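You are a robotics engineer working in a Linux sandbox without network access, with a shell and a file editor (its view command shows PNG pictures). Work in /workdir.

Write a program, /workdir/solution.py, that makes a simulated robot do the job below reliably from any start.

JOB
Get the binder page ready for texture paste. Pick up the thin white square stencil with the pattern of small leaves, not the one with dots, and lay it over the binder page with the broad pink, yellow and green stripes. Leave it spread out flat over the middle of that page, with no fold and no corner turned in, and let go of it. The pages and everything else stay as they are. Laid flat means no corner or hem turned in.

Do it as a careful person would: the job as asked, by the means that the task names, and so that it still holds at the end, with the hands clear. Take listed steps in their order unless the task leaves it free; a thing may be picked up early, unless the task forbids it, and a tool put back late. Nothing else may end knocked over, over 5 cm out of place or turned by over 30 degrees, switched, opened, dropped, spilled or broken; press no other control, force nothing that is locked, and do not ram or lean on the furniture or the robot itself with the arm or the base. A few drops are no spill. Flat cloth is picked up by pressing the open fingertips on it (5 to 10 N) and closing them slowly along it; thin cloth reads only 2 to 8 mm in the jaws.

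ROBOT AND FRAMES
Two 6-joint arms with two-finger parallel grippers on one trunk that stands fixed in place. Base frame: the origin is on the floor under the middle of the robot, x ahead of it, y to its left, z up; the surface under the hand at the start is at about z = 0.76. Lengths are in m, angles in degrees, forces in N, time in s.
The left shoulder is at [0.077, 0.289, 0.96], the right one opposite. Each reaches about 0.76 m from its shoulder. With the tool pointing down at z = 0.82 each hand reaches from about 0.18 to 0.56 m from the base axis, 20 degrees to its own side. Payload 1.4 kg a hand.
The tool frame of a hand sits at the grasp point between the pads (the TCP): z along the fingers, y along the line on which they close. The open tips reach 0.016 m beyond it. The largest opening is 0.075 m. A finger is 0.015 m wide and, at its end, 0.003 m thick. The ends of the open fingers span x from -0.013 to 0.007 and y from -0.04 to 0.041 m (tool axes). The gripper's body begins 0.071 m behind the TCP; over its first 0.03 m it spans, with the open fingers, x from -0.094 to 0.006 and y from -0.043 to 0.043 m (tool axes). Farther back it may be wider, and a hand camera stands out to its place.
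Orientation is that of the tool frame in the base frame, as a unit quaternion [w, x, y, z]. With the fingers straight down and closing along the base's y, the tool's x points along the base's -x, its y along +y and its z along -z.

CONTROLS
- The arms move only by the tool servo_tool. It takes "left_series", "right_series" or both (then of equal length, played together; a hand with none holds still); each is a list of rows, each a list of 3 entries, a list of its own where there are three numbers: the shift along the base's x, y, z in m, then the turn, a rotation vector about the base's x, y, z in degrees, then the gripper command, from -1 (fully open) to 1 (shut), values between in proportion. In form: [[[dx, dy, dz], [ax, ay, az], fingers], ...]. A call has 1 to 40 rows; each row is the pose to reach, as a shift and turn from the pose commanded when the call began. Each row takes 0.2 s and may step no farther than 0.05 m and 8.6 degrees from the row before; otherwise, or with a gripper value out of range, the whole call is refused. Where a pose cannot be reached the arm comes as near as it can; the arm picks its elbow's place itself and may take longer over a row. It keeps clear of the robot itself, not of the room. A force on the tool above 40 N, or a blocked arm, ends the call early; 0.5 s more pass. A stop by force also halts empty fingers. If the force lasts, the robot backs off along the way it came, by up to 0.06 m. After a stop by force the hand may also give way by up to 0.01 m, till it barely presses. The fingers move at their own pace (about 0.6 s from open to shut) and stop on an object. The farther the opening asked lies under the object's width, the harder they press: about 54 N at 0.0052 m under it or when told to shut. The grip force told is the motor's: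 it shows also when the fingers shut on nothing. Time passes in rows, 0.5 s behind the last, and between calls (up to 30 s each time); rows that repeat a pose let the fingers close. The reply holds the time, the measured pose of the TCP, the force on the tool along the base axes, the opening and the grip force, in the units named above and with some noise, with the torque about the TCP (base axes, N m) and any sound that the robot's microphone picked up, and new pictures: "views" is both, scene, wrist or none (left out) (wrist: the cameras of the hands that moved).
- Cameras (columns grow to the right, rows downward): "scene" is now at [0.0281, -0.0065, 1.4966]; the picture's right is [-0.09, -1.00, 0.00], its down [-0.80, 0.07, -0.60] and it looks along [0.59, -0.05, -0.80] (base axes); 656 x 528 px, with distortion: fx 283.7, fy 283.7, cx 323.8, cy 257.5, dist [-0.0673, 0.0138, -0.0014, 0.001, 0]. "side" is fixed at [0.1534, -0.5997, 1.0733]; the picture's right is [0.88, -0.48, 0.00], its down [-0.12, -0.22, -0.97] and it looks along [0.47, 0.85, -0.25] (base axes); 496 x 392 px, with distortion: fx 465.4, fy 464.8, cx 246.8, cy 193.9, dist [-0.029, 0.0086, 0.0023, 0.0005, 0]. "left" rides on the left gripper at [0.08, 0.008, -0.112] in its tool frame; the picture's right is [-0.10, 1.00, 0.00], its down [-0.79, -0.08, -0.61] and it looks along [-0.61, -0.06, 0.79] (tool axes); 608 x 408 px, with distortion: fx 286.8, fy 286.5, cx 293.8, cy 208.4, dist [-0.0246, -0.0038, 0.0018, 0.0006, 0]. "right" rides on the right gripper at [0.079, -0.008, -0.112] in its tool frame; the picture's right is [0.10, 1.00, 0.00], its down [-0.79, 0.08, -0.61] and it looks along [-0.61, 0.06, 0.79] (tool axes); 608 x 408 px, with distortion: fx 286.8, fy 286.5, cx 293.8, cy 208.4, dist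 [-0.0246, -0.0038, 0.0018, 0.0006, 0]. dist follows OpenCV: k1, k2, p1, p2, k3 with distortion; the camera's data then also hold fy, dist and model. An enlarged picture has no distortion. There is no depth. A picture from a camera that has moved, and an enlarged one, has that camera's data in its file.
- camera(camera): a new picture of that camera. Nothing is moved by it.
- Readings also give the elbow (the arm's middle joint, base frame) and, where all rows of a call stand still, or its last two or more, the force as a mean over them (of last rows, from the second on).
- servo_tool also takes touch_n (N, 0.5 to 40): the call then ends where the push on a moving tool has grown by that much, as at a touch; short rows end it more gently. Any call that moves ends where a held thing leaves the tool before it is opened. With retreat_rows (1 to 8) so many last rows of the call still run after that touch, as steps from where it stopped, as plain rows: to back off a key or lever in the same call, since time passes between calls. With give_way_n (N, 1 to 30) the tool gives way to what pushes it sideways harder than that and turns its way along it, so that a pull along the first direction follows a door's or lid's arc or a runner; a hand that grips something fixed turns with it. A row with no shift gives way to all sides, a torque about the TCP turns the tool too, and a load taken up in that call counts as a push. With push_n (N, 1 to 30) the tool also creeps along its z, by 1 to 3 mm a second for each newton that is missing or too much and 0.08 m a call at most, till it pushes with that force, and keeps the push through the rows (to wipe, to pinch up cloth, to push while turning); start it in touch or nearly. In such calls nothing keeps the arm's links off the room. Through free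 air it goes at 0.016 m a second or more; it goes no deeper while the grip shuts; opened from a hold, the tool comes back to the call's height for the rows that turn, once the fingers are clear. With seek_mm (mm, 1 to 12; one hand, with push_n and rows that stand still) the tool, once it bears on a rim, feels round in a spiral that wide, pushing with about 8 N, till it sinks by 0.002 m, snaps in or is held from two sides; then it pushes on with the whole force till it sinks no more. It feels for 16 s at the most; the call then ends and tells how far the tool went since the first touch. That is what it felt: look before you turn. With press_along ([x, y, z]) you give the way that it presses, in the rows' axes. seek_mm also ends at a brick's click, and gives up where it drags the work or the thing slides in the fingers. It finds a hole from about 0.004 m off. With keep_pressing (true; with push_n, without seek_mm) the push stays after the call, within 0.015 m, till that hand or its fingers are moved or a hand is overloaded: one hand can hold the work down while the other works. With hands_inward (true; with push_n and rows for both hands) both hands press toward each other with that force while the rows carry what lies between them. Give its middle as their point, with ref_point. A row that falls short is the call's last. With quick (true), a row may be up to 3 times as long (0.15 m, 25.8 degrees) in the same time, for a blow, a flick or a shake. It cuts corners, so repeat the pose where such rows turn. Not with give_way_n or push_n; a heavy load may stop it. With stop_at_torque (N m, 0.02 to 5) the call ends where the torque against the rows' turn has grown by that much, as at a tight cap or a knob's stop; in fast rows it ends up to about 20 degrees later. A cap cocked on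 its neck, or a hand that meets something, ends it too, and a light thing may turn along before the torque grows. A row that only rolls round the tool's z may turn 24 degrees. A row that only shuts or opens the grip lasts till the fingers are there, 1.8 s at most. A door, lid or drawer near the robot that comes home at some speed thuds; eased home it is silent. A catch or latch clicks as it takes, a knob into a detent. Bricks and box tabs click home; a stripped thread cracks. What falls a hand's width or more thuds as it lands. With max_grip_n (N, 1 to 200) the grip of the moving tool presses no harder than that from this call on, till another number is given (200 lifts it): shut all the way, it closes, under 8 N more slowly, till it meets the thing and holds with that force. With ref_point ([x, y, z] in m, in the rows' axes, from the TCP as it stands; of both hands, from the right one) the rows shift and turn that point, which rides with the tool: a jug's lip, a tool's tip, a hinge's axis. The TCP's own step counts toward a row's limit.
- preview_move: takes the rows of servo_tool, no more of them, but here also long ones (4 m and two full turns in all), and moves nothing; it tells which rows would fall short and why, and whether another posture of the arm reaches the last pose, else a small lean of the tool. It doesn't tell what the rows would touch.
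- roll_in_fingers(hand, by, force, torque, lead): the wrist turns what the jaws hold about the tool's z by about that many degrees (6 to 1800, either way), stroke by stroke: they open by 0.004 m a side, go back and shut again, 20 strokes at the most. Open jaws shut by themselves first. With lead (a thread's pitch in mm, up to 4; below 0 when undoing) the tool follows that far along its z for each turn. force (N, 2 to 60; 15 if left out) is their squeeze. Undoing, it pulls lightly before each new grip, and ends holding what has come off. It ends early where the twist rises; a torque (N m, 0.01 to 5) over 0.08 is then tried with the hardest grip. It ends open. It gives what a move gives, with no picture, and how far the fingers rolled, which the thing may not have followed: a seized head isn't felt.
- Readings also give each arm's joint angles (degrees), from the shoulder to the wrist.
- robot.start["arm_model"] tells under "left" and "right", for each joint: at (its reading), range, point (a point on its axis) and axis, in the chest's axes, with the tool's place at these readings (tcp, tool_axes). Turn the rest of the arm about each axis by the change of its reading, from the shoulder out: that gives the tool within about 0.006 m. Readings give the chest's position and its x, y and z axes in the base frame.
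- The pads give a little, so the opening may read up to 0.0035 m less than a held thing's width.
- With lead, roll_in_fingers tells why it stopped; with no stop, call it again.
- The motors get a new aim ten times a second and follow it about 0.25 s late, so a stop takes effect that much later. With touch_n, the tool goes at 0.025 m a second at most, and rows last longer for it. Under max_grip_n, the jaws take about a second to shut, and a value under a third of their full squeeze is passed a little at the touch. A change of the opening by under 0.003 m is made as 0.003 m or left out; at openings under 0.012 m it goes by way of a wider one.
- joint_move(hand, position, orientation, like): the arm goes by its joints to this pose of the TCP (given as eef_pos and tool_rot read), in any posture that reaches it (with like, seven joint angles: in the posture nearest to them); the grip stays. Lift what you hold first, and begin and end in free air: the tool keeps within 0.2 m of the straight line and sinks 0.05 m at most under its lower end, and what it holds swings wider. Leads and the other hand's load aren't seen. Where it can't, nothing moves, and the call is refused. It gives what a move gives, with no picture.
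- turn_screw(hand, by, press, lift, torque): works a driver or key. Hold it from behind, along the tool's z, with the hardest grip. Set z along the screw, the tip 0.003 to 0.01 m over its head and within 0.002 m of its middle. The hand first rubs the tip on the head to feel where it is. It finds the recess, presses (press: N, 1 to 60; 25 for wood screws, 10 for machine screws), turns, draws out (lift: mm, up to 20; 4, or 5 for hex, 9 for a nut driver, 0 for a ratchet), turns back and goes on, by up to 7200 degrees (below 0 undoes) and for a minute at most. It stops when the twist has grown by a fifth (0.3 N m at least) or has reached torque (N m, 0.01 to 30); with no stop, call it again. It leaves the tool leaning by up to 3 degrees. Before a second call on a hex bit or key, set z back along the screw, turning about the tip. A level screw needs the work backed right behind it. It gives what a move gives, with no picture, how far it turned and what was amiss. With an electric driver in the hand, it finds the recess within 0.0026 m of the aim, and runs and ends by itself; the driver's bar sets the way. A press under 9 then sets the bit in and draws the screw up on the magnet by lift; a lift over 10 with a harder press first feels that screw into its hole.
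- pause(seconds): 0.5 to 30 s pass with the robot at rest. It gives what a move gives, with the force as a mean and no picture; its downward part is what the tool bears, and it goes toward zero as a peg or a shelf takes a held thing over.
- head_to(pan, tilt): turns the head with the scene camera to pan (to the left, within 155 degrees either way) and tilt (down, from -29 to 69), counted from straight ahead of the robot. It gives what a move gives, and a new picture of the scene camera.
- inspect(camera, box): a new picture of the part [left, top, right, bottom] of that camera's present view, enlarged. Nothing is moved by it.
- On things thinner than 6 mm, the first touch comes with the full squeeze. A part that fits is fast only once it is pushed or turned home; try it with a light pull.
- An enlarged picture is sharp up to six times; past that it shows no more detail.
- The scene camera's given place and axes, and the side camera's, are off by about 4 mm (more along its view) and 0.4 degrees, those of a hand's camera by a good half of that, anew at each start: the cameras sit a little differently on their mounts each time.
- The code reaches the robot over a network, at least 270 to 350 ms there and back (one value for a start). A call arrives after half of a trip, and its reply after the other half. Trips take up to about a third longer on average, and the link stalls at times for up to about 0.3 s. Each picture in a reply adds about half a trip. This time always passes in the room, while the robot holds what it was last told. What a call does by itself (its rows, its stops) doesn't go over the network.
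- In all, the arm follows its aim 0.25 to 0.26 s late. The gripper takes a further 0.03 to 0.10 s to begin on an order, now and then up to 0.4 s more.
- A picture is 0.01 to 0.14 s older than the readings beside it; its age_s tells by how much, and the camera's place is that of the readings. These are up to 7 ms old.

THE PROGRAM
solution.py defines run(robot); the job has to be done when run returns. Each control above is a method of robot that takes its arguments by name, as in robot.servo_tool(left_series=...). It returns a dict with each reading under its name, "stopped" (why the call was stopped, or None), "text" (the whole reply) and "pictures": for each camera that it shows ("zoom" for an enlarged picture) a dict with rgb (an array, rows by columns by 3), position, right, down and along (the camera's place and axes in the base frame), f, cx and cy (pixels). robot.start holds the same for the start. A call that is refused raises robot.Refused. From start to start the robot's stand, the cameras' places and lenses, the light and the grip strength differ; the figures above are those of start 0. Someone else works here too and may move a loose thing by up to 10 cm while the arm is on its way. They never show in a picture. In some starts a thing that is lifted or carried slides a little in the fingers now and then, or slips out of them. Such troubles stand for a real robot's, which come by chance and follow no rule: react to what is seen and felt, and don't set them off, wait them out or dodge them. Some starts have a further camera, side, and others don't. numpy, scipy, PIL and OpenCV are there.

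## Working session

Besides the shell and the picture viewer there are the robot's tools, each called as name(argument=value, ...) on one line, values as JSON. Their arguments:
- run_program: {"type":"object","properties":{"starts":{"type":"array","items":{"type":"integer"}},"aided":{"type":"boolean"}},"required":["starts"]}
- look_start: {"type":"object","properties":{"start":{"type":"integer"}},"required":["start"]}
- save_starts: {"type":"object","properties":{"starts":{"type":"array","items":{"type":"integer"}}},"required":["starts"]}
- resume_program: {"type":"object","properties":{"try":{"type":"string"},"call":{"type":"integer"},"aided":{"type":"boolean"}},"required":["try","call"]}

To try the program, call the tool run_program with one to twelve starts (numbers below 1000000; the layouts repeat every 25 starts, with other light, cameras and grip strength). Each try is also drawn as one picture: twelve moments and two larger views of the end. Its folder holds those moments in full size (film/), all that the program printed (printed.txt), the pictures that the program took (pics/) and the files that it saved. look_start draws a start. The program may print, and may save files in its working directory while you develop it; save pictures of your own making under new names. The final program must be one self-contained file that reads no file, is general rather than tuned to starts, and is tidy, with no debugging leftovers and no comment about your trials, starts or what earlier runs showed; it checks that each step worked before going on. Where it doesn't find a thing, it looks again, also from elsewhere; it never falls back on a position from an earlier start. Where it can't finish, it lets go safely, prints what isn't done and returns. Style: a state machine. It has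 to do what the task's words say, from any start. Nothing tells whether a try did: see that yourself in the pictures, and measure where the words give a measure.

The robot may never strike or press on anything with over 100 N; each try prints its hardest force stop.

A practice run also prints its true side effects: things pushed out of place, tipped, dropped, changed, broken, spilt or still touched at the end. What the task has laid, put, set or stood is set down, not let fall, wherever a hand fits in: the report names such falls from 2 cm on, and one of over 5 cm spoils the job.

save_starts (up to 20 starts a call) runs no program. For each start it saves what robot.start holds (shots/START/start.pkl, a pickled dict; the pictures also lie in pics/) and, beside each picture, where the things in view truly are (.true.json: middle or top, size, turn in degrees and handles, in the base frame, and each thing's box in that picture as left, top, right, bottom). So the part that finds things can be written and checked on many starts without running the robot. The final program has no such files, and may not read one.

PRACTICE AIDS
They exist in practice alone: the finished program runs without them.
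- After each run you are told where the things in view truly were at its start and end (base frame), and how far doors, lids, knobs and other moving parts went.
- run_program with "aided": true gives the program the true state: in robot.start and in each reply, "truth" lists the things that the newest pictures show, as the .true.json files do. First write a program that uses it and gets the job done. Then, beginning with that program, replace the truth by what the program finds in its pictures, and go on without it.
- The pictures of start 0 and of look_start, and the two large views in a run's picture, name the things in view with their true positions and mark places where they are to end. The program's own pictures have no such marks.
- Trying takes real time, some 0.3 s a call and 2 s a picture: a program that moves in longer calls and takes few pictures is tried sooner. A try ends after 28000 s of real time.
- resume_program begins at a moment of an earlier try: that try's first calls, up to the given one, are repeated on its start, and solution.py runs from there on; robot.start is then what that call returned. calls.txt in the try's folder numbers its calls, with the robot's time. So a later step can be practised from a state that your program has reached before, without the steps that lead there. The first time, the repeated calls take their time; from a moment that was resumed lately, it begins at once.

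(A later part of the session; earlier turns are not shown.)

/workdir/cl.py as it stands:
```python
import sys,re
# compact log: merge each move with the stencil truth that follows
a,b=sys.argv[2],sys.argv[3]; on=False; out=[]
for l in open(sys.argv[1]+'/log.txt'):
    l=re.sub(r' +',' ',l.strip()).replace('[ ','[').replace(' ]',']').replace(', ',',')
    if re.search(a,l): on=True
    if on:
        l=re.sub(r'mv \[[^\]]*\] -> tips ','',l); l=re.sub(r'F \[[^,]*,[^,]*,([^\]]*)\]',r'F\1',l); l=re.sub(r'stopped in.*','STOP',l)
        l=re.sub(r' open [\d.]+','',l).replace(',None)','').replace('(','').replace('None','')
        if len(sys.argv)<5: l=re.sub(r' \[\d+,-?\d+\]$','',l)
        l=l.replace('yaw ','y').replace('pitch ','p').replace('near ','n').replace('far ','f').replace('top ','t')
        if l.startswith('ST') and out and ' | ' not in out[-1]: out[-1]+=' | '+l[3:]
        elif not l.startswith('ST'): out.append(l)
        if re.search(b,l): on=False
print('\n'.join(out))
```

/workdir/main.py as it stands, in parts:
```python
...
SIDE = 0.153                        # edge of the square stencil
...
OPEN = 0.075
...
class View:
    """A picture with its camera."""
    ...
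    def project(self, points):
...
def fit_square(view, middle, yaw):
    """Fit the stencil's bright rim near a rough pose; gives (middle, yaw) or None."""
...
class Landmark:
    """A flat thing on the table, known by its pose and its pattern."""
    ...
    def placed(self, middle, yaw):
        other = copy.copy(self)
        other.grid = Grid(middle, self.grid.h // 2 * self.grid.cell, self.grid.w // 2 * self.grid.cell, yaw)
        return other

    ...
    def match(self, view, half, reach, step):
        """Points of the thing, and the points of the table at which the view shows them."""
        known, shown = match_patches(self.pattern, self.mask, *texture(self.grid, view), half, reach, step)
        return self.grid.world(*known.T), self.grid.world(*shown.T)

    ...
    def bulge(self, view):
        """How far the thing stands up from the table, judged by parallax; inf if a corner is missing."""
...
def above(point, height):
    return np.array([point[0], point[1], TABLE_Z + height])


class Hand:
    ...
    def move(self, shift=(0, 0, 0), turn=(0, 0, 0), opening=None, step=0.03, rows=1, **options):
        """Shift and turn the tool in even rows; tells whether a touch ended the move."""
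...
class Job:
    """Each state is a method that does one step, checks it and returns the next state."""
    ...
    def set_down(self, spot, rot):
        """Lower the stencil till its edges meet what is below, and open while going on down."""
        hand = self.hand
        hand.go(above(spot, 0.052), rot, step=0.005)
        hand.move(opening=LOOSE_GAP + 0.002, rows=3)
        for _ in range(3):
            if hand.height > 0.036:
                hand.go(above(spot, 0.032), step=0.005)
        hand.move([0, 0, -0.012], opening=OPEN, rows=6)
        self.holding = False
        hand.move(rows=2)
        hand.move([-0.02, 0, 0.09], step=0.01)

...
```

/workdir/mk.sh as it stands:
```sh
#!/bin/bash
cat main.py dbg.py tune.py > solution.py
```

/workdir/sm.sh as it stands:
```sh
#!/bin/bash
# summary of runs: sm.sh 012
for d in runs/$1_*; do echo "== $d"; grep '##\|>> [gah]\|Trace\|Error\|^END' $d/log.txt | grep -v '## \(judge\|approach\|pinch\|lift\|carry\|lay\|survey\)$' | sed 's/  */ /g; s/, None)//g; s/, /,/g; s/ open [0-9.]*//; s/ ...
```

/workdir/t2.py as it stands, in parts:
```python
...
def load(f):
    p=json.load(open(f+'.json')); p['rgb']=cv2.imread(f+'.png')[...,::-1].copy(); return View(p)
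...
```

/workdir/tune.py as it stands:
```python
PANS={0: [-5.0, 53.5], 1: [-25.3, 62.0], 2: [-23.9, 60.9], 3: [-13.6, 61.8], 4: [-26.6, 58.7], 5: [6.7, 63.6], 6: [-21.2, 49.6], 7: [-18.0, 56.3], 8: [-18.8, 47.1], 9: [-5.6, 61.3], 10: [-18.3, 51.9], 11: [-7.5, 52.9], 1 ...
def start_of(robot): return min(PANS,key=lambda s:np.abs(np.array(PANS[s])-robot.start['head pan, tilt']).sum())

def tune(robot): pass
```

```bash
cd /workdir && for s in 7 15 0 3; do python3 cl.py runs/017_start$s '## carry' 'after lay' p | grep -v flaps | cut -c1-150; echo; done
```

```text
## carry
115 [429.9 -93.8 146.5] [1.1 23.1 0.1] F-1.9 w 25.5 0.2 | [468,-90,126] y3 p3 n42 f112 cz [96,86,95,102] t159 [602,-84]
116 [568.2 -91.9 143.9] [0.9 22.8 -0.4] F-3.4 w 25.5 0.5 | [597,-83,120] y2 p2 n42 f112 cz [91,82,88,95] t155 [602,-84]
117 sight True [564.6 -92.5 129.6] [1.2 22.8 -1.1] off [-5.8 -17.6 -11.7]
118 [568.6 -90.7 101.9] [0.7 22.2 -0.1] F2.3 w 25.5 0.0 | [602,-81,93] y2 p1 n42 f113 cz [65,54,59,67] t128 [602,-84]
119 sight True [570.4 -91.4 102.7] [0.7 22.3 -0.] off [-4. -18.3 -10.9]
120 [568.4 -94.5 67.] [0.9 21.5 0.1] F1.5 w 25.5 0.2 | [603,-85,58] y2 p1 n42 f114 cz [31,20,23,32] t94 [602,-84]
121 sight True [571. -95. 68.1] [0.9 21.6 0.] off [-1.4 -18.8 -9.8]
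>> held lay ST [603,-85,58] y2 p1 n42 f113 cz [31,20,23,32] t94 [602,-84]
## lay
122 [565.4 -96. 43.] [1.1 21.2 -0.3] F0.1 w 25.5 0.4 | [599,-88,33] y3 p-1 n46 f115 cz [7,1,1,2] t70 [597,-91]
123 [565.3 -95.7 43.1] [1.1 21.2 -0.2] F-0.9 w 37.7 0.3 | [599,-88,32] y1 p-2 n68 f128 cz [11,2,1,1] t70 [596,-93]
124 [569.3 -93.6 43.3] [0.9 22.2 0.1] F1.6 w 37.7 0.3 | [603,-87,32] y0 p-3 n68 f130 cz [13,3,1,1] t71 [596,-93]
125 [571.2 -91.1 34.3] [1. 22.8 0.3] F1.1 w 37.7 0.6 | [606,-85,27] y3 p0 n78 f133 cz [1,1,1,1] t60 [596,-93]
126 [569. -93.2 18.1] [1. 21.9 0.1] F1.0 w 75.1 0.1 | [608,-83,3] y1 p-3 n152 f153 cz [12,7,2,2] t12 [596,-93]
127 [569. -93.2 18.2] [1. 21.9 0.1] F1.6 w 75.1 0.0
128 [546.1 -95.7 91.1] [1.3 20.5 -0.2] F-2.6 w 75.1 0.0
>> after lay ST [608,-83,3] y1 p-3 n152 f153 cz [12,7,2,2] t12 [596,-93]

## carry
38 [433.6 -81.9 147.5] [1.9 25.2 0.7] F-1.0 w 26.0 0.3 | [463,-84,126] y3 p0 n44 f113 cz [99,89,90,100] t162 [602,-84]
39 [574.5 -77.7 143.5] [2.1 25.1 -0.4] F-2.8 w 26.0 0.9 | [604,-78,122] y2 p0 n43 f112 cz [94,86,87,95] t158 [602,-84]
40 sight True [573.6 -75.5 138.4] [3. 24.6 -1.6] off [-0.4 0.4 2.2]
41 [569.5 -83.7 86.1] [2.7 22.3 -0.9] F0.8 w 26.0 0.2 | [599,-86,67] y3 p-2 n43 f111 cz [43,34,29,37] t106 [602,-84]
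42 sight True [569.2 -84.8 84.4] [2.7 22.4 -0.7] off [-0.7 -0.7 0.5]
43 [571.4 -82.1 70.3] [2.5 23.7 -0.1] F0.7 w 26.0 1.2 | [602,-85,54] y3 p-1 n43 f112 cz [28,18,16,26] t91 [602,-84]
44 sight True [571.9 -83.2 69.8] [2.4 23.7 -0.1] off [-0.3 -1.7 -0.1]
>> held lay ST [602,-85,54] y3 p-1 n43 f112 cz [28,18,16,26] t91 [602,-84]
## lay
45 [575.2 -80.7 59.8] [2.3 25.2 0.6] F1.1 w 26.0 0.4 | [606,-83,45] y3 p1 n43 f112 cz [17,8,9,20] t80 [602,-84]
46 [575.2 -80.8 59.6] [2.3 25.2 0.6] F0.3 w 38.4 0.7 | [605,-85,40] y1 p-7 n73 f129 cz [27,17,1,6] t84 [602,-84]
47 [574.3 -80.1 37.4] [1.9 25.9 1.] F0.7 w 38.4 0.0 | [605,-86,25] y2 p0 n83 f136 cz [1,1,1,1] t58 [602,-84]
48 [572.3 -81.5 30.3] [1.9 25.7 1.] F1.5 w 38.4 0.5 | [603,-87,23] y2 p1 n98 f137 cz [1,1,2,5] t48 [602,-84]
49 [572. -82. 23.2] [1.8 25.9 1.] F0.7 w 74.7 0.0 | [605,-84,3] y2 p-3 n152 f152 cz [11,7,2,2] t11 [602,-84]
50 [571.8 -81.8 23.] [1.8 25.9 0.9] F1.7 w 74.7 0.0
51 [548.8 -84.4 93.8] [2.3 24.5 0.5] F-3.4 w 74.7 0.1
>> after lay ST [605,-84,3] y2 p-3 n152 f152 cz [11,7,2,2] t11 [602,-84]

## carry
38 [428.1 13. 148.6] [2.2 34. 0.8] F-2.9 w 26.0 0.3 | [466,19,129] y3 p2 n38 f115 cz [100,91,95,104] t164 [602,16]
39 [565.8 11.4 140.4] [2.3 34.2 -0.3] F-3.1 w 26.0 0.3 | [598,20,119] y3 p1 n38 f114 cz [91,82,85,93] t155 [602,16]
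40 sight True [562.6 13.2 129.6] [2.5 34.2 -1.1] off [-0.9 -14.3 -10.6]
41 [566.6 10.4 95.2] [2.4 32.9 -0.8] F-0.6 w 26.0 0.5 | [602,19,83] y3 p0 n39 f115 cz [57,47,48,56] t121 [602,16]
42 sight True [567.7 11.3 95.4] [2.4 32.9 -0.8] off [0.3 -13.4 -10.4]
43 [564.6 9.4 62.9] [2.8 32.7 -0.4] F-0.1 w 26.0 0.3 | [599,16,50] y3 p-1 n39 f115 cz [24,14,13,22] t87 [602,16]
44 sight True [564.8 9. 62.4] [2.8 32.6 -0.4] off [0.5 -13.8 -10.9]
>> held lay ST [599,16,50] y3 p-1 n38 f115 cz [24,14,13,22] t87 [602,16]
## lay
45 [566.5 10. 51.7] [2.5 33.2 0.1] F0.0 w 26.0 0.5 | [601,17,40] y3 p0 n38 f115 cz [13,3,4,13] t77 [602,16]
46 [566.9 10.2 52.2] [2.1 33.8 0.5] F-0.9 w 38.2 0.5 | [601,15,36] y2 p-5 n67 f130 cz [20,10,1,3] t79 [602,16]
47 [568.9 12.4 44.7] [1.8 34.6 1.2] F1.3 w 38.2 0.4 | [604,16,32] y1 p-2 n68 f131 cz [12,2,1,1] t71 [602,16]
48 [568.3 10.7 32.8] [1.6 34.8 1.4] F0.9 w 38.2 0.6 | [604,16,24] y3 p0 n84 f136 cz [1,1,1,1] t57 [602,16]
49 [567.2 11.2 24.2] [1.7 34.9 1.3] F1.0 w 75.0 0.1 | [607,17,2] y1 p-2 n152 f152 cz [8,5,2,1] t10 [602,16]
50 [567.2 11.2 24.2] [1.7 34.9 1.3] F0.9 w 75.0 0.1
51 [546. 6.7 94.5] [2.5 33.3 0.3] F-1.9 w 75.0 0.0
>> after lay ST [607,17,2] y1 p-2 n152 f152 cz [8,5,2,1] t10 [602,16]

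## carry
60 [421.1 22.6 147.7] [2. 34.1 0.7] F-1.9 w 25.7 0.6 | [466,17,130] y3 p2 n38 f117 cz [100,93,94,107] t166 [602,16]
61 [556.7 26.4 139.9] [2.9 33.6 -0.7] F-2.8 w 25.7 0.5 | [599,23,120] y3 p1 n38 f117 cz [91,84,83,95] t157 [602,16]
62 sight True [557.8 25.2 133.3] [3.3 33.3 0.] off [-3.2 -2.6 -5.9]
63 [556.6 21. 88.6] [3.1 32.5 -0.5] F1.6 w 25.7 0.1 | [598,19,75] y3 p-0 n38 f118 cz [48,41,38,49] t114 [602,16]
64 sight True [556.7 21.5 87.2] [3.1 32.5 -0.6] off [-3.2 -2.2 -7.2]
65 [560.5 23.7 76.2] [2.5 33.9 0.2] F1.6 w 25.7 0.3 | [602,21,65] y3 p1 n38 f117 cz [36,28,29,41] t101 [602,16]
66 sight True [560.8 23.7 76.3] [2.6 33.9 0.3] off [-2.9 -2.2 -7.1]
>> held lay ST [602,21,63] y3 p1 n38 f117 cz [34,26,26,39] t99 [602,16]
## lay
67 [558.8 22.5 54.7] [2.6 33.8 0.3] F0.4 w 25.7 0.2 | [601,19,44] y3 p1 n38 f117 cz [15,7,8,20] t80 [602,16]
68 [558.6 22.6 54.4] [2.6 33.7 0.3] F-0.1 w 37.9 1.1 | [600,18,38] y2 p-5 n63 f132 cz [21,14,1,6] t81 [602,16]
69 [561.8 23.8 42.1] [2.1 34.7 0.6] F1.8 w 37.9 0.2 | [604,18,30] y1 p-1 n66 f133 cz [7,1,1,1] t68 [602,16]
70 [560.4 22.8 31.] [1.9 34.7 0.9] F1.6 w 37.9 0.4 | [603,18,24] y2 p0 n87 f138 cz [1,1,1,1] t55 [602,16]
71 [558.9 21.9 18.5] [2. 34.4 0.7] F1.1 w 74.9 0.0 | [605,19,2] y0 p-1 n153 f153 cz [5,4,2,1] t9 [602,16]
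72 [558.9 21.8 18.4] [2. 34.4 0.7] F2.0 w 74.9 0.0
73 [538. 16.2 88.1] [2.4 32.8 -0.2] F-3.7 w 74.9 0.0 | [605,19,2] y0 p-1 n153 f152 cz [5,4,2,1] t9 [602,16]
>> after lay ST [605,19,2] y0 p-1 n153 f152 cz [5,4,2,1] t9 [602,16]
```

```bash
cd /workdir && sed -i 's/hand.go(above(spot, 0.052), rot, step=0.005)/hand.go(above(spot, 0.056), rot, step=0.005)/' main.py && python3 - <<'EOF'
t=open('tune.py').read()
open('tune.py','w').write(t[:t.index('def tune')]+'''def tune(robot):
    s=start_of(robot); done=set()
    def after(name,fn):
        f=getattr(Job,name)
        def g(self):
            r=f(self)
            if name not in done and fn(self,r) is not False: done.add(name)
            return r
        g.__name__=name; setattr(Job,name,g)
    def wrong_stencil(J,r):
        J.stencil=J.stencil.placed(J.stencil.middle+[0.03,0.07],J.stencil.yaw+10); J.expected=J.stencil.middle; print('EMU stencil belief shifted')
    def wrong_page(J,r):
        if r!=J.carry: return False
        J.page=J.page.placed(J.page.middle+[-0.05,-0.07],J.page.yaw-8); print('EMU page belief shifted')
    def drop(J,r):
        if r!=J.carry: return False
        J.hand.move([0.02,0.08,0]); J.hand.move(opening=OPEN,rows=3); J.hand.move(opening=0.027,rows=3); print('EMU dropped')
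    def no_page(J,r):
        if r!=J.carry: return False
        J.page=J.page.placed(J.page.middle+[-0.05,-0.07],J.page.yaw-8); Job.find_page=lambda self:None; print('EMU page lost')
    if s==19: after('survey',wrong_stencil); after('lift',wrong_page)
    if s==20: after('lift',drop)
    if s==21: after('lift',no_page)
''')
EOF
./mk.sh; python3 -c "import solution"
```

```text
(no output)
```

run_program(starts=[19,20,21], aided=true)

```text
start 19: the program ran to its end; ended at 204 s after 130 calls; force stops 0; side effects: none; picture: runs/018_start19/film.png
truly, at the start (base frame, m): leaf stencil middle [0.38, -0.2, 0.76], its own corners [[0.3, -0.127, 0.76], [0.307, -0.28, 0.76], [0.46, -0.273, 0.76], [0.453, -0.12, 0.76]], 100% lying open; spot of the striped binder page top [0.602, -0.034, 0.76], turned -90.0 degrees; tall verse card middle [0.32, -0.4, 0.76], its own corners [[0.263, -0.382, 0.76], [0.288, -0.45, 0.76], [0.377, -0.418, 0.76], [0.352, -0.35, 0.76]], 100% lying open; paste spatula middle [0.542, -0.372, 0.769], turned 6.0 degrees; rainbow binder page middle [0.605, -0.179, 0.761], its own corners [[0.5, -0.106, 0.761], [0.5, -0.252, 0.761], [0.71, -0.252, 0.761], [0.71, -0.106, 0.761]], 100% lying open; ink blending tool middle [0.47, -0.45, 0.797], turned -90.0 degrees; jar lid middle [0.535, 0.123, 0.809], turned -78.0 degrees; heart print wing cutout middle [0.45, 0.231, 0.761], its own corners [[0.435, 0.252, 0.76], [0.426, 0.22, 0.761], [0.463, 0.197, 0.765], [0.477, 0.257, 0.76]], 100% lying open; texture paste jar middle [0.535, 0.123, 0.786], turned -78.0 degrees; small lace butterfly middle [0.465, 0.24, 0.762], its own corners [[0.441, 0.26, 0.761], [0.441, 0.22, 0.762], [0.486, 0.211, 0.763], [0.491, 0.265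, 0.761]], 100% lying open; striped binder page middle [0.602, -0.034, 0.761], its own corners [[0.495, 0.037, 0.761], [0.5, -0.111, 0.762], [0.709, -0.104, 0.761], [0.704, 0.044, 0.761]], 100% lying open; seven-leaf sprig cutout middle [0.459, 0.258, 0.762], its own corners [[0.432, 0.276, 0.763], [0.441, 0.25, 0.762], [0.477, 0.241, 0.762], [0.486, 0.263, 0.762]], 100% lying open; long rose cutout middle [0.484, 0.248, 0.761], its own corners [[0.443, 0.276, 0.761], [0.471, 0.231, 0.761], [0.53, 0.226, 0.761], [0.466, 0.281, 0.761]], 100% lying open; thin-veined lace butterfly middle [0.493, 0.252, 0.762], its own corners [[0.472, 0.272, 0.763], [0.472, 0.237, 0.763], [0.513, 0.223, 0.762], [0.504, 0.285, 0.762]], 100% lying open; spotted lace butterfly middle [0.496, 0.252, 0.763], its own corners [[0.474, 0.272, 0.763], [0.474, 0.232, 0.763], [0.515, 0.214, 0.763], [0.515, 0.29, 0.763]], 100% lying open; narrow heart print cutout middle [0.502, 0.251, 0.76], its own corners [[0.477, 0.271, 0.76], [0.491, 0.223, 0.76], [0.504, 0.223, 0.76], [0.54, 0.262, 0.76]], 100% lying open
truly, at the end (base frame, m): leaf stencil middle [0.604, -0.031, 0.762], its own corners [[0.526, 0.043, 0.766], [0.529, -0.109, 0.766], [0.682, -0.106, 0.762], [0.678, 0.047, 0.761]], 100% lying open; spot of the striped binder page top [0.602, -0.034, 0.76], turned -90.0 degrees; tall verse card middle [0.32, -0.4, 0.76], its own corners [[0.263, -0.382, 0.76], [0.288, -0.45, 0.76], [0.377, -0.418, 0.76], [0.352, -0.35, 0.76]], 100% lying open; ink blending tool middle [0.47, -0.45, 0.797], turned -90.0 degrees; coral ink pad lid middle [0.462, -0.532, 0.773], turned -97.0 degrees; coral ink pad middle [0.462, -0.532, 0.767], turned -97.0 degrees; kraft card middle [0.5, 0.41, 0.761], its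 own corners [[0.452, 0.451, 0.761], [0.446, 0.376, 0.761], [0.548, 0.369, 0.761], [0.554, 0.444, 0.761]], 100% lying open; paste spatula middle [0.542, -0.372, 0.769], turned 6.0 degrees; teal ink pad lid middle [0.457, -0.631, 0.773], turned -85.0 degrees; seven-leaf sprig cutout middle [0.459, 0.258, 0.762], its own corners [[0.432, 0.276, 0.763], [0.441, 0.25, 0.762], [0.477, 0.241, 0.762], [0.486, 0.263, 0.762]], 100% lying open; teal ink pad middle [0.457, -0.631, 0.767], turned -85.0 degrees; heart print wing cutout middle [0.45, 0.231, 0.761], its own corners [[0.435, 0.252, 0.76], [0.426, 0.22, 0.761], [0.463, 0.197, 0.765], [0.477, 0.257, 0.76]], 100% lying open; small lace butterfly middle [0.465, 0.24, 0.762], its own corners [[0.441, 0.26, 0.761], [0.441, 0.22, 0.762], [0.486, 0.211, 0.763], [0.491, 0.265, 0.761]], 100% lying open; blank binder page middle [0.54, 0.555, 0.76], its own corners [[0.434, 0.627, 0.76], [0.436, 0.479, 0.76], [0.646, 0.483, 0.76], [0.644, 0.631, 0.76]], 100% lying open; long rose cutout middle [0.484, 0.248, 0.761], its own corners [[0.443, 0.276, 0.761], [0.471, 0.231, 0.761], [0.53, 0.226, 0.761], [0.466, 0.281, 0.761]], 100% lying open; thin-veined lace butterfly middle [0.493, 0.252, 0.762], its own corners [[0.472, 0.272, 0.763], [0.472, 0.237, 0.763], [0.513, 0.223, 0.762], [0.504, 0.285, 0.762]], 100% lying open

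start 20: the program ran to its end; ended at 165 s after 105 calls; force stops 0; side effects: none; picture: runs/018_start20/film.png
truly, at the start (base frame, m): leaf stencil middle [0.38, -0.2, 0.76], its own corners [[0.3, -0.127, 0.76], [0.307, -0.28, 0.76], [0.46, -0.273, 0.76], [0.453, -0.12, 0.76]], 100% lying open; spot of the striped binder page top [0.602, -0.034, 0.76], turned -90.0 degrees; heart print wing cutout middle [0.45, 0.231, 0.761], its own corners [[0.435, 0.252, 0.76], [0.426, 0.22, 0.761], [0.463, 0.197, 0.765], [0.477, 0.257, 0.76]], 100% lying open; jar lid middle [0.535, 0.123, 0.809], turned -78.0 degrees; small lace butterfly middle [0.465, 0.24, 0.762], its own corners [[0.441, 0.26, 0.761], [0.441, 0.22, 0.762], [0.486, 0.211, 0.763], [0.491, 0.264, 0.761]], 100% lying open; seven-leaf sprig cutout middle [0.459, 0.258, 0.762], its own corners [[0.432, 0.276, 0.763], [0.441, 0.249, 0.762], [0.477, 0.241, 0.762], [0.486, 0.263, 0.762]], 100% lying open; texture paste jar middle [0.535, 0.123, 0.786], turned -78.0 degrees; long rose cutout middle [0.484, 0.248, 0.761], its own corners [[0.443, 0.276, 0.761], [0.471, 0.231, 0.761], [0.53, 0.226, 0.761], [0.466, 0.281, 0.761]], 100% lying open; thin-veined lace butterfly middle [0.493, 0.252, 0.762], its own corners [[0.473, 0.272, 0.763], [0.473, 0.236, 0.763], [0.513, 0.223, 0.762], [0.504, 0.285, 0.762]], 100% lying open; spotted lace butterfly middle [0.496, 0.252, 0.763], its own corners [[0.474, 0.272, 0.763], [0.474, 0.232, 0.763], [0.515, 0.214, 0.763], [0.515, 0.29, 0.763]], 100% lying open; narrow heart print cutout middle [0.502, 0.25, 0.76], its own corners [[0.478, 0.271, 0.76], [0.491, 0.223, 0.76], [0.504, 0.223, 0.76], [0.54, 0.262, 0.76]], 100% lying open; long-winged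 lace butterfly middle [0.514, 0.263, 0.761], its own corners [[0.491, 0.28, 0.761], [0.496, 0.24, 0.762], [0.538, 0.24, 0.761], [0.529, 0.293, 0.762]], 100% lying open; word strip middle [0.557, 0.201, 0.762], its own corners [[0.51, 0.224, 0.761], [0.601, 0.171, 0.76], [0.605, 0.178, 0.76], [0.514, 0.231, 0.761]], 100% lying open; tall verse card middle [0.32, -0.4, 0.76], its own corners [[0.263, -0.382, 0.76], [0.288, -0.45, 0.76], [0.377, -0.418, 0.76], [0.352, -0.35, 0.76]], 100% lying open; wide rose spray cutout middle [0.577, 0.193, 0.761], its own corners [[0.554, 0.219, 0.761], [0.558, 0.175, 0.76], [0.593, 0.158, 0.762], [0.598, 0.205, 0.76]], 100% lying open; rainbow binder page middle [0.605, -0.179, 0.761], its own corners [[0.5, -0.106, 0.761], [0.5, -0.252, 0.761], [0.71, -0.252, 0.761], [0.71, -0.107, 0.761]], 100% lying open
truly, at the end (base frame, m): leaf stencil middle [0.604, -0.031, 0.763], its own corners [[0.523, 0.04, 0.767], [0.532, -0.111, 0.769], [0.684, -0.103, 0.761], [0.675, 0.05, 0.761]], 100% lying open; spot of the striped binder page top [0.602, -0.034, 0.76], turned -90.0 degrees; tall verse card middle [0.32, -0.4, 0.76], its own corners [[0.263, -0.382, 0.76], [0.288, -0.45, 0.76], [0.377, -0.418, 0.76], [0.352, -0.35, 0.76]], 100% lying open; ink blending tool middle [0.47, -0.45, 0.797], turned -90.0 degrees; coral ink pad lid middle [0.462, -0.532, 0.773], turned -97.0 degrees; coral ink pad middle [0.462, -0.532, 0.767], turned -97.0 degrees; kraft card middle [0.5, 0.41, 0.761], its own corners [[0.452, 0.451, 0.761], [0.447, 0.376, 0.761], [0.548, 0.368, 0.761], [0.554, 0.444, 0.761]], 100% lying open; paste spatula middle [0.541, -0.372, 0.769], turned 6.0 degrees; teal ink pad lid middle [0.457, -0.631, 0.773], turned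 -85.0 degrees; seven-leaf sprig cutout middle [0.459, 0.258, 0.762], its own corners [[0.432, 0.276, 0.763], [0.441, 0.249, 0.762], [0.477, 0.241, 0.762], [0.486, 0.263, 0.762]], 100% lying open; teal ink pad middle [0.457, -0.631, 0.767], turned -85.0 degrees; heart print wing cutout middle [0.45, 0.231, 0.761], its own corners [[0.435, 0.252, 0.76], [0.426, 0.22, 0.761], [0.463, 0.197, 0.765], [0.477, 0.257, 0.76]], 100% lying open; small lace butterfly middle [0.465, 0.24, 0.762], its own corners [[0.441, 0.26, 0.761], [0.441, 0.22, 0.762], [0.486, 0.211, 0.763], [0.491, 0.264, 0.761]], 100% lying open; blank binder page middle [0.54, 0.555, 0.76], its own corners [[0.434, 0.627, 0.76], [0.436, 0.479, 0.76], [0.646, 0.483, 0.76], [0.644, 0.631, 0.76]], 100% lying open; long rose cutout middle [0.484, 0.248, 0.761], its own corners [[0.443, 0.276, 0.761], [0.471, 0.231, 0.761], [0.53, 0.226, 0.761], [0.466, 0.281, 0.761]], 100% lying open; thin-veined lace butterfly middle [0.493, 0.252, 0.762], its own corners [[0.473, 0.272, 0.763], [0.473, 0.236, 0.763], [0.513, 0.223, 0.762], [0.504, 0.285, 0.762]], 100% lying open

start 21: the program ran to its end; ended at 106 s after 60 calls; force stops 0; side effects: none; picture: runs/018_start21/film.png
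truly, at the start (base frame, m): leaf stencil middle [0.38, -0.2, 0.76], its own corners [[0.3, -0.127, 0.76], [0.307, -0.28, 0.76], [0.46, -0.273, 0.76], [0.453, -0.12, 0.76]], 100% lying open; spot of the striped binder page top [0.602, -0.034, 0.76], turned -90.0 degrees; jar lid middle [0.535, 0.123, 0.809], turned -78.0 degrees; heart print wing cutout middle [0.45, 0.231, 0.761], its own corners [[0.435, 0.252, 0.76], [0.426, 0.22, 0.761], [0.463, 0.197, 0.765], [0.477, 0.257, 0.76]], 100% lying open; texture paste jar middle [0.535, 0.123, 0.786], turned -78.0 degrees; small lace butterfly middle [0.465, 0.24, 0.762], its own corners [[0.441, 0.26, 0.761], [0.441, 0.22, 0.762], [0.486, 0.211, 0.763], [0.491, 0.264, 0.761]], 100% lying open; seven-leaf sprig cutout middle [0.459, 0.258, 0.762], its own corners [[0.432, 0.276, 0.763], [0.441, 0.249, 0.762], [0.477, 0.241, 0.762], [0.486, 0.263, 0.762]], 100% lying open; long rose cutout middle [0.484, 0.248, 0.761], its own corners [[0.443, 0.276, 0.761], [0.471, 0.231, 0.761], [0.53, 0.226, 0.761], [0.466, 0.281, 0.761]], 100% lying open; thin-veined lace butterfly middle [0.493, 0.252, 0.762], its own corners [[0.473, 0.272, 0.763], [0.473, 0.236, 0.763], [0.513, 0.223, 0.762], [0.504, 0.285, 0.762]], 100% lying open; spotted lace butterfly middle [0.496, 0.252, 0.763], its own corners [[0.474, 0.272, 0.763], [0.474, 0.232, 0.763], [0.515, 0.214, 0.763], [0.515, 0.29, 0.763]], 100% lying open; narrow heart print cutout middle [0.502, 0.25, 0.76], its own corners [[0.478, 0.271, 0.76], [0.491, 0.223, 0.76], [0.504, 0.223, 0.76], [0.54, 0.262, 0.76]], 100% lying open; long-winged lace butterfly middle [0.514, 0.263, 0.761], its own corners [[0.491, 0.28, 0.761], [0.496, 0.24, 0.762], [0.538, 0.24, 0.761], [0.529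, 0.293, 0.762]], 100% lying open; word strip middle [0.557, 0.201, 0.762], its own corners [[0.51, 0.224, 0.761], [0.601, 0.171, 0.76], [0.605, 0.178, 0.76], [0.514, 0.231, 0.761]], 100% lying open; tall verse card middle [0.32, -0.4, 0.76], its own corners [[0.263, -0.382, 0.76], [0.288, -0.45, 0.76], [0.377, -0.418, 0.76], [0.352, -0.35, 0.76]], 100% lying open; wide rose spray cutout middle [0.577, 0.193, 0.761], its own corners [[0.554, 0.219, 0.761], [0.558, 0.175, 0.76], [0.593, 0.158, 0.762], [0.598, 0.205, 0.76]], 100% lying open; rainbow binder page middle [0.605, -0.179, 0.761], its own corners [[0.5, -0.106, 0.761], [0.5, -0.252, 0.761], [0.71, -0.252, 0.761], [0.71, -0.107, 0.761]], 100% lying open
truly, at the end (base frame, m): leaf stencil middle [0.393, -0.2, 0.761], its own corners [[0.314, -0.126, 0.764], [0.319, -0.278, 0.762], [0.471, -0.274, 0.76], [0.467, -0.122, 0.76]], 100% lying open; spot of the striped binder page top [0.602, -0.034, 0.76], turned -90.0 degrees; tall verse card middle [0.32, -0.4, 0.76], its own corners [[0.263, -0.382, 0.76], [0.288, -0.45, 0.76], [0.377, -0.418, 0.76], [0.352, -0.35, 0.76]], 100% lying open; ink blending tool middle [0.47, -0.45, 0.797], turned -90.0 degrees; coral ink pad lid middle [0.462, -0.532, 0.773], turned -97.0 degrees; coral ink pad middle [0.462, -0.532, 0.767], turned -97.0 degrees; kraft card middle [0.5, 0.41, 0.761], its own corners [[0.452, 0.451, 0.761], [0.447, 0.376, 0.761], [0.548, 0.368, 0.761], [0.554, 0.444, 0.761]], 100% lying open; paste spatula middle [0.541, -0.372, 0.769], turned 6.0 degrees; seven-leaf sprig cutout middle [0.459, 0.258, 0.762], its own corners [[0.432, 0.276, 0.763], [0.441, 0.249, 0.762], [0.477, 0.241, 0.762], [0.486, 0.263, 0.762]], 100% lying open; teal ink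 pad lid middle [0.457, -0.631, 0.773], turned -85.0 degrees; teal ink pad middle [0.457, -0.631, 0.767], turned -85.0 degrees; heart print wing cutout middle [0.45, 0.231, 0.761], its own corners [[0.435, 0.252, 0.76], [0.426, 0.22, 0.761], [0.463, 0.197, 0.765], [0.477, 0.257, 0.76]], 100% lying open; small lace butterfly middle [0.465, 0.24, 0.762], its own corners [[0.441, 0.26, 0.761], [0.441, 0.22, 0.762], [0.486, 0.211, 0.763], [0.491, 0.264, 0.761]], 100% lying open; long rose cutout middle [0.484, 0.248, 0.761], its own corners [[0.443, 0.276, 0.761], [0.471, 0.231, 0.761], [0.53, 0.226, 0.761], [0.466, 0.281, 0.761]], 100% lying open; thin-veined lace butterfly middle [0.493, 0.252, 0.762], its own corners [[0.473, 0.272, 0.763], [0.473, 0.236, 0.763], [0.513, 0.223, 0.762], [0.504, 0.285, 0.762]], 100% lying open; spotted lace butterfly middle [0.496, 0.252, 0.763], its own corners [[0.474, 0.272, 0.763], [0.474, 0.232, 0.763], [0.515, 0.214, 0.763], [0.515, 0.29, 0.763]], 100% lying open
truly, parts that move: punch's lever turns from 0 (shut) to 17 (open) degrees: -0 at the start, -0 to -0 on the way, -0 at the end; punch's six pins slides from 0 (shut) to 11 (open) mm: -0 at the start, -0 to -0 on the way, -0 at the end
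```

```bash
cd /workdir && for d in runs/018_*; do echo == $d; grep '##\|>> \|Trace\|Error\|^END' $d/log.txt | sed 's/  */ /g; s/, None)//g; s/, /,/g; s/ open [0-9.]*//; s/^END.*{/END {/; s/yaw /y/; s/pitch /p/; s/near /n/; s/far /f/; s/top /t/; s/[(]//g; s/>> //' | cut -c1-120 | tr '\n' '|' | sed 's/|## \(judge\|approach\|press\|pinch\|lift\)//g' | tr '|' '\n'; done
```

```text
== runs/018_start19
## survey
## EMU stencil belief shifted
 page [600. -36.6] 2.1 stencil [ 407.2 -136. ] 13.0
## survey
 page [599.9 -36.5] 2.1 stencil [ 377.1 -205.9] 3.0
## drawn L10.1 R9.2 roll 0.09 want 0.00 F 11.5
 grip [39. -0.5] 0.1
 after lift ST [379,-199,0] y3 p0 n152 f152 cz [0,0,0,0] t0 [602,-34]
## survey
 page [600. -36.3] 2.1 stencil [ 375.8 -204.8] 3.8
## drawn L9.8 R10.8 roll 0.17 want 0.00 F 11.7
 grip [38.6 0.4] -0.1
## EMU page belief shifted
 after lift ST [373,-200,121] y5 p-1 n35 f107 cz [89,90,86,89] t159 [602,-34]
## carry
 held survey ST [550,-91,112] y-5 p-16 n35 f108 cz [102,104,60,64] t169 [602,-34]
## survey
 page [599.9 -36.3] 2.2 stencil [ 375.8 -204.8] 3.8
## carry
 held lay ST [601,-34,57] y3 p0 n35 f108 cz [24,26,24,27] t95 [602,-34]
## lay
 after lay ST [604,-31,2] y1 p-2 n152 f153 cz [6,6,2,1] t12 [602,-33]
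## survey
 page [600. -36.4] 2.1 stencil [603.7 -33.6] 1.6
## done: the stencil lies 5 mm from the page's middle,flat within 4 mm
END {'bla': [540,555],'rai': [605,-179],'str': [602,-33]}
== runs/018_start20
## survey
 page [604.4 -38.4] 1.6 stencil [ 381.1 -204.3] 2.3
## drawn L10.4 R10.1 roll 0.15 want 0.00 F 12.1
 grip [36.4 -2.8] -0.4
## EMU dropped
 after lift ST [331,-133,1] y1 p-2 n152 f153 cz [5,4,0,0] t9 [602,-34]
## carry
 held survey ST [331,-133,1] y1 p-2 n152 f153 cz [5,4,0,0] t9 [602,-34]
## survey
 page [604.3 -38.4] 1.6 stencil [ 332.7 -136.7] 0.8
## drawn L10.8 R12.4 roll 0.22 want 0.00 F 11.5
 grip [37.2 -1.8] -0.6
 after lift ST [327,-136,129] y3 p-0 n36 f105 cz [95,100,96,97] t167 [602,-34]
## carry
 held lay ST [601,-37,65] y4 p3 n35 f105 cz [27,31,36,37] t98 [602,-34]
## lay
 after lay ST [604,-31,3] y3 p-3 n151 f153 cz [7,9,1,1] t15 [600,-32]
## survey
 page [602.7 -36.7] 0.7 stencil [606.6 -36.4] 3.1
## give_up
## not done: the stencil is over the middle of the page,but was not seen to lie flat
END {'bla': [540,555],'rai': [605,-179],'str': [600,-32]}
== runs/018_start21
## survey
 page [600.9 -35.9] 2.4 stencil [ 381.9 -202.9] 3.1
## drawn L10.8 R10.7 roll -0.01 want 0.00 F 11.2
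 grip [37.8 -0.2] 0.0
## EMU page lost
 after lift ST [372,-196,130] y3 p-3 n38 f117 cz [108,97,90,100] t171 [602,-34]
## carry
 held survey ST [528,-89,112] y-5 p-20 n38 f117 cz [114,104,54,63] t172 [602,-34]
## survey
 page [ 550.9 -105.9] -5.6 stencil [ 381.9 -202.9] 3.1
## give_up
## not done: the striped page was not found
END {'bla': [540,555],'rai': [605,-179],'str': [602,-34]}
```

```bash
cd /workdir && cat > t13.py <<'EOF'
import pickle,sys,glob,re,numpy as np,cv2
import main
from main import *
d=sys.argv[1]
L=pickle.load(open(d+'/log.pkl','rb'))
class Replay:
    class Refused(Exception): pass
    def __init__(s): s.n=0; s.start=L[0][2] if 'left_tool_rot' in L[0][2] else None
    def __getattr__(s,name):
        def call(**k):
            nm,kk,r=L[s.n]; s.n+=1; assert nm==name,(nm,name,s.n); return r
        return call
zooms=[View(r['pictures']['zoom']) for nm,k,r in L if nm=='inspect']
txt=open(d+'/log.txt').read()
poses=re.findall(r'stencil \[([^\]]*)\] (\S+)',txt)
p0=np.array(poses[0][0].split(),float)/1000; y0=float(poses[0][1]); p1=np.array(poses[-1][0].split(),float)/1000; y1=float(poses[-1][1])
for v in zooms[:6]:
    pose=fit_square(v,p0,y0)
    if pose and v.lens[0,0]>1500 or pose and np.linalg.norm(v.project(above(p0,0))-np.array(v.rgb.shape[1::-1])/2)<30: lm=Landmark(v,*pose,SIDE,SIDE); first=v
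lm=lm.placed(p1,y1); v=zooms[-1]
print('bulge',lm.bulge(v))
known,shown=lm.match(v,12,14,6)
im=np.ascontiguousarray(v.rgb[...,::-1])
for a,b in zip(v.project(known),v.project(shown)): cv2.line(im,tuple(a.round().astype(int)),tuple(b.round().astype(int)),(0,0,255),1); cv2.circle(im,tuple(a.round().astype(int)),1,(255,0,0),-1)
cv2.imwrite('v/a.png',np.hstack([v.rgb[...,::-1],im]))
EOF
python3 t13.py runs/018_start20
```

```text
bulge inf
```

View /workdir/v/a.png

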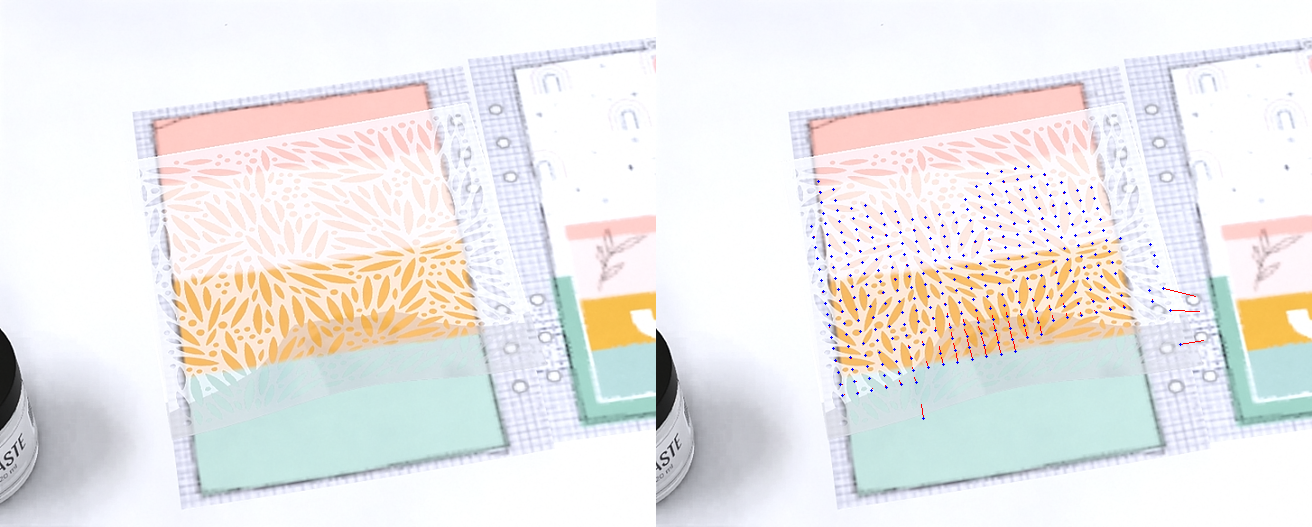

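```bash
cd /workdir && python3 - <<'EOF'
import pickle,glob,numpy as np,cv2
ims=[]
for d in sorted(glob.glob('runs/017_*')):
    L=pickle.load(open(d+'/log.pkl','rb'))
    z=[r['pictures']['zoom']['rgb'] for nm,k,r in L if nm=='inspect'][-1]
    z=np.ascontiguousarray(np.asarray(z)[40:500,90:560,::-1]); cv2.putText(z,d[9:],(5,20),0,.7,(0,0,255),2); ims.append(z)
cv2.imwrite('v/a.png',np.vstack([np.hstack(ims[:3]),np.hstack(ims[3:])]))
EOF
```

```text
(no output)
```

View /workdir/v/a.png

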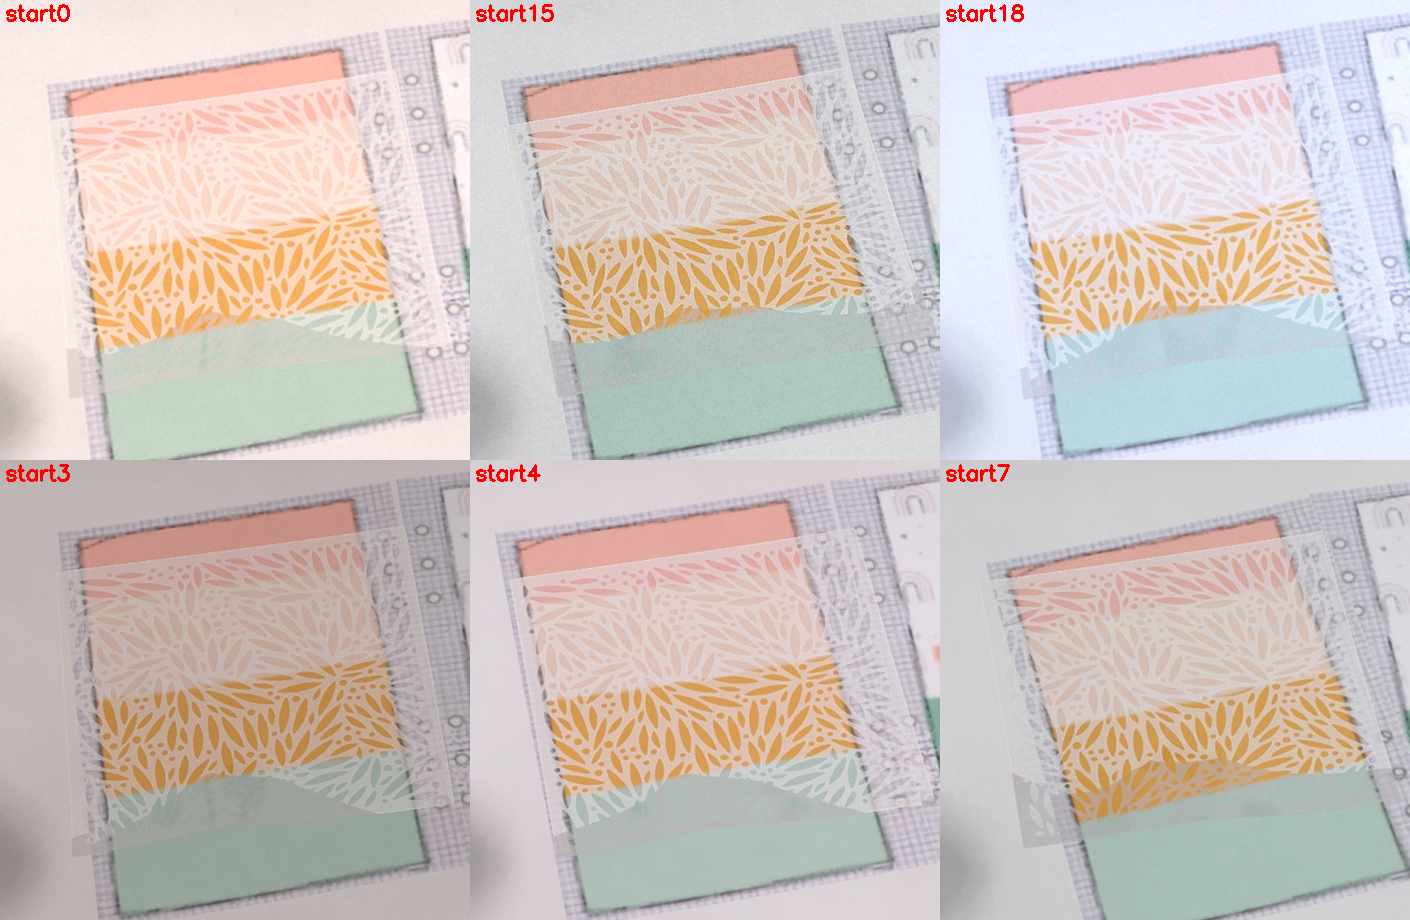

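```bash
cd /workdir && grep -n -i 'inset' e?.py exp.py tune_trials.py | cut -c1-220 | head -30; ls runs | tr '\n' ' '; ./sm.sh 016 6 | cut -c1-120
```

```text
e5.py:3:    P={0:dict(tilt=0,inset=0.015),1:dict(tilt=0,inset=0.04),2:dict(tilt=20,inset=0.015)}[s]
e6.py:3:    P={18:dict(inset=0.025),24:dict(inset=0.045),20:dict(inset=0.065)}[s]
exp.py:1:def trial(D,tilt=0,inset=0.015,F=9,w1=0.045,w2=0.028,roll=-0.4,rise=0.012,carry=True):
exp.py:5:    g=e+u*(inset-0.016*np.sin(np.radians(tilt))); g[2]=0.76
exp.py:6:    D.p('=== ',dict(tilt=tilt,inset=inset,F=F,w1=w1,w2=w2,roll=roll,rise=rise))
exp.py:25:    t=pg+[-0.0765+inset,0,0]; R=ori(2,30)
exp.py:38:def probe(D,tilt=20,inset=0.015,F=9,w1=0.045,w2=0.028,roll=-0.5,rise=0.012):
exp.py:45:    g=e+u*(inset-0.016*np.sin(np.radians(tilt))); g[2]=0.76
exp.py:46:    D.p('  >> === ',dict(tilt=tilt,inset=inset,F=F,w1=w1,w2=w2,roll=roll,rise=rise))
tune_trials.py:13:    G['INSET']={19:0.016,21:0.021,22:0.026}[s]
tune_trials.py:30:        h=self.hand; rot=attitude(2,st['lean']); spot=np.array([0.304+INSET,self.stencil.middle[1]])
003_start0 004_start0 005_start0 006_start0 007_start0 008_start0 008_start1 008_start2 009_start18 009_start20 009_start24 010_start0 011_start3 011_start4 011_start5 012_start4 012_start5 012_start6 012_start7 012_start8 012_start9 013_start10 013_start11 013_start12 013_start14 013_start16 013_start25 014_start13 014_start15 014_start17 015_start19 015_start21 015_start22 016_start0 016_start1 016_start2 016_start3 016_start4 016_start5 017_start0 017_start15 017_start18 017_start3 017_start4 017_start7 018_start19 018_start20 018_start21 == runs/016_start0
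## inset 0.03 final 33
## press
## drawn 21.3
 grip [46.5 -1.1] -0.1
 after lift ST [380,-147,0] y3 p0 n153 f152 cz [0,0,0,0] t0 [602,16]
## press
== runs/016_start1
## inset 0.03 final 33
## press
## drawn 21.3
 grip [48.4 -0.3] -0.2
 after lift ST [371,-252,149] y3 p-13 n40 f114 cz [135,135,101,104] t202 [602,-84]
 held lay ST [591,-85,46] y2 p-12 n41 f118 cz [32,31,1,1] t98 [602,-84]
== runs/016_start2
## inset 0.038 final 33
## press
## drawn 19.4
 grip [38.4 -0.5] -0.2
 after lift ST [331,-203,109] y7 p-79 n47 f121 cz [179,177,32,36] t187 [602,-34]
 held survey ST [546,-39,115] y3 p-74 n46 f121 cz [181,178,37,40] t194 [602,-34]
== runs/016_start3
## inset 0.038 final 33
## press
## drawn 14.1
 grip [39.5 -0.3] -0.5
 after lift ST [381,-148,0] y3 p0 n152 f152 cz [0,0,0,0] t0 [602,16]
## press
== runs/016_start4
## inset 0.045 final 33
## press
## drawn 15.0
 grip [32.4 0. ] 0.2
 after lift ST [338,-254,116] y2 p-73 n49 f120 cz [181,180,38,40] t195 [602,-84]
 held survey ST [565,-81,130] y6 p-69 n49 f119 cz [193,189,50,57] t211 [602,-84]
== runs/016_start5
## inset 0.045 final 33
## press
## drawn 21.5
 grip [30.6 -1.7] -0.7
 after lift ST [344,-206,117] y3 p-67 n44 f113 cz [176,177,40,40] t199 [602,-34]
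 held survey ST [599,-38,40] y-0 p-9 n53 f125 cz [23,22,0,1] t87 [690,-24]
```

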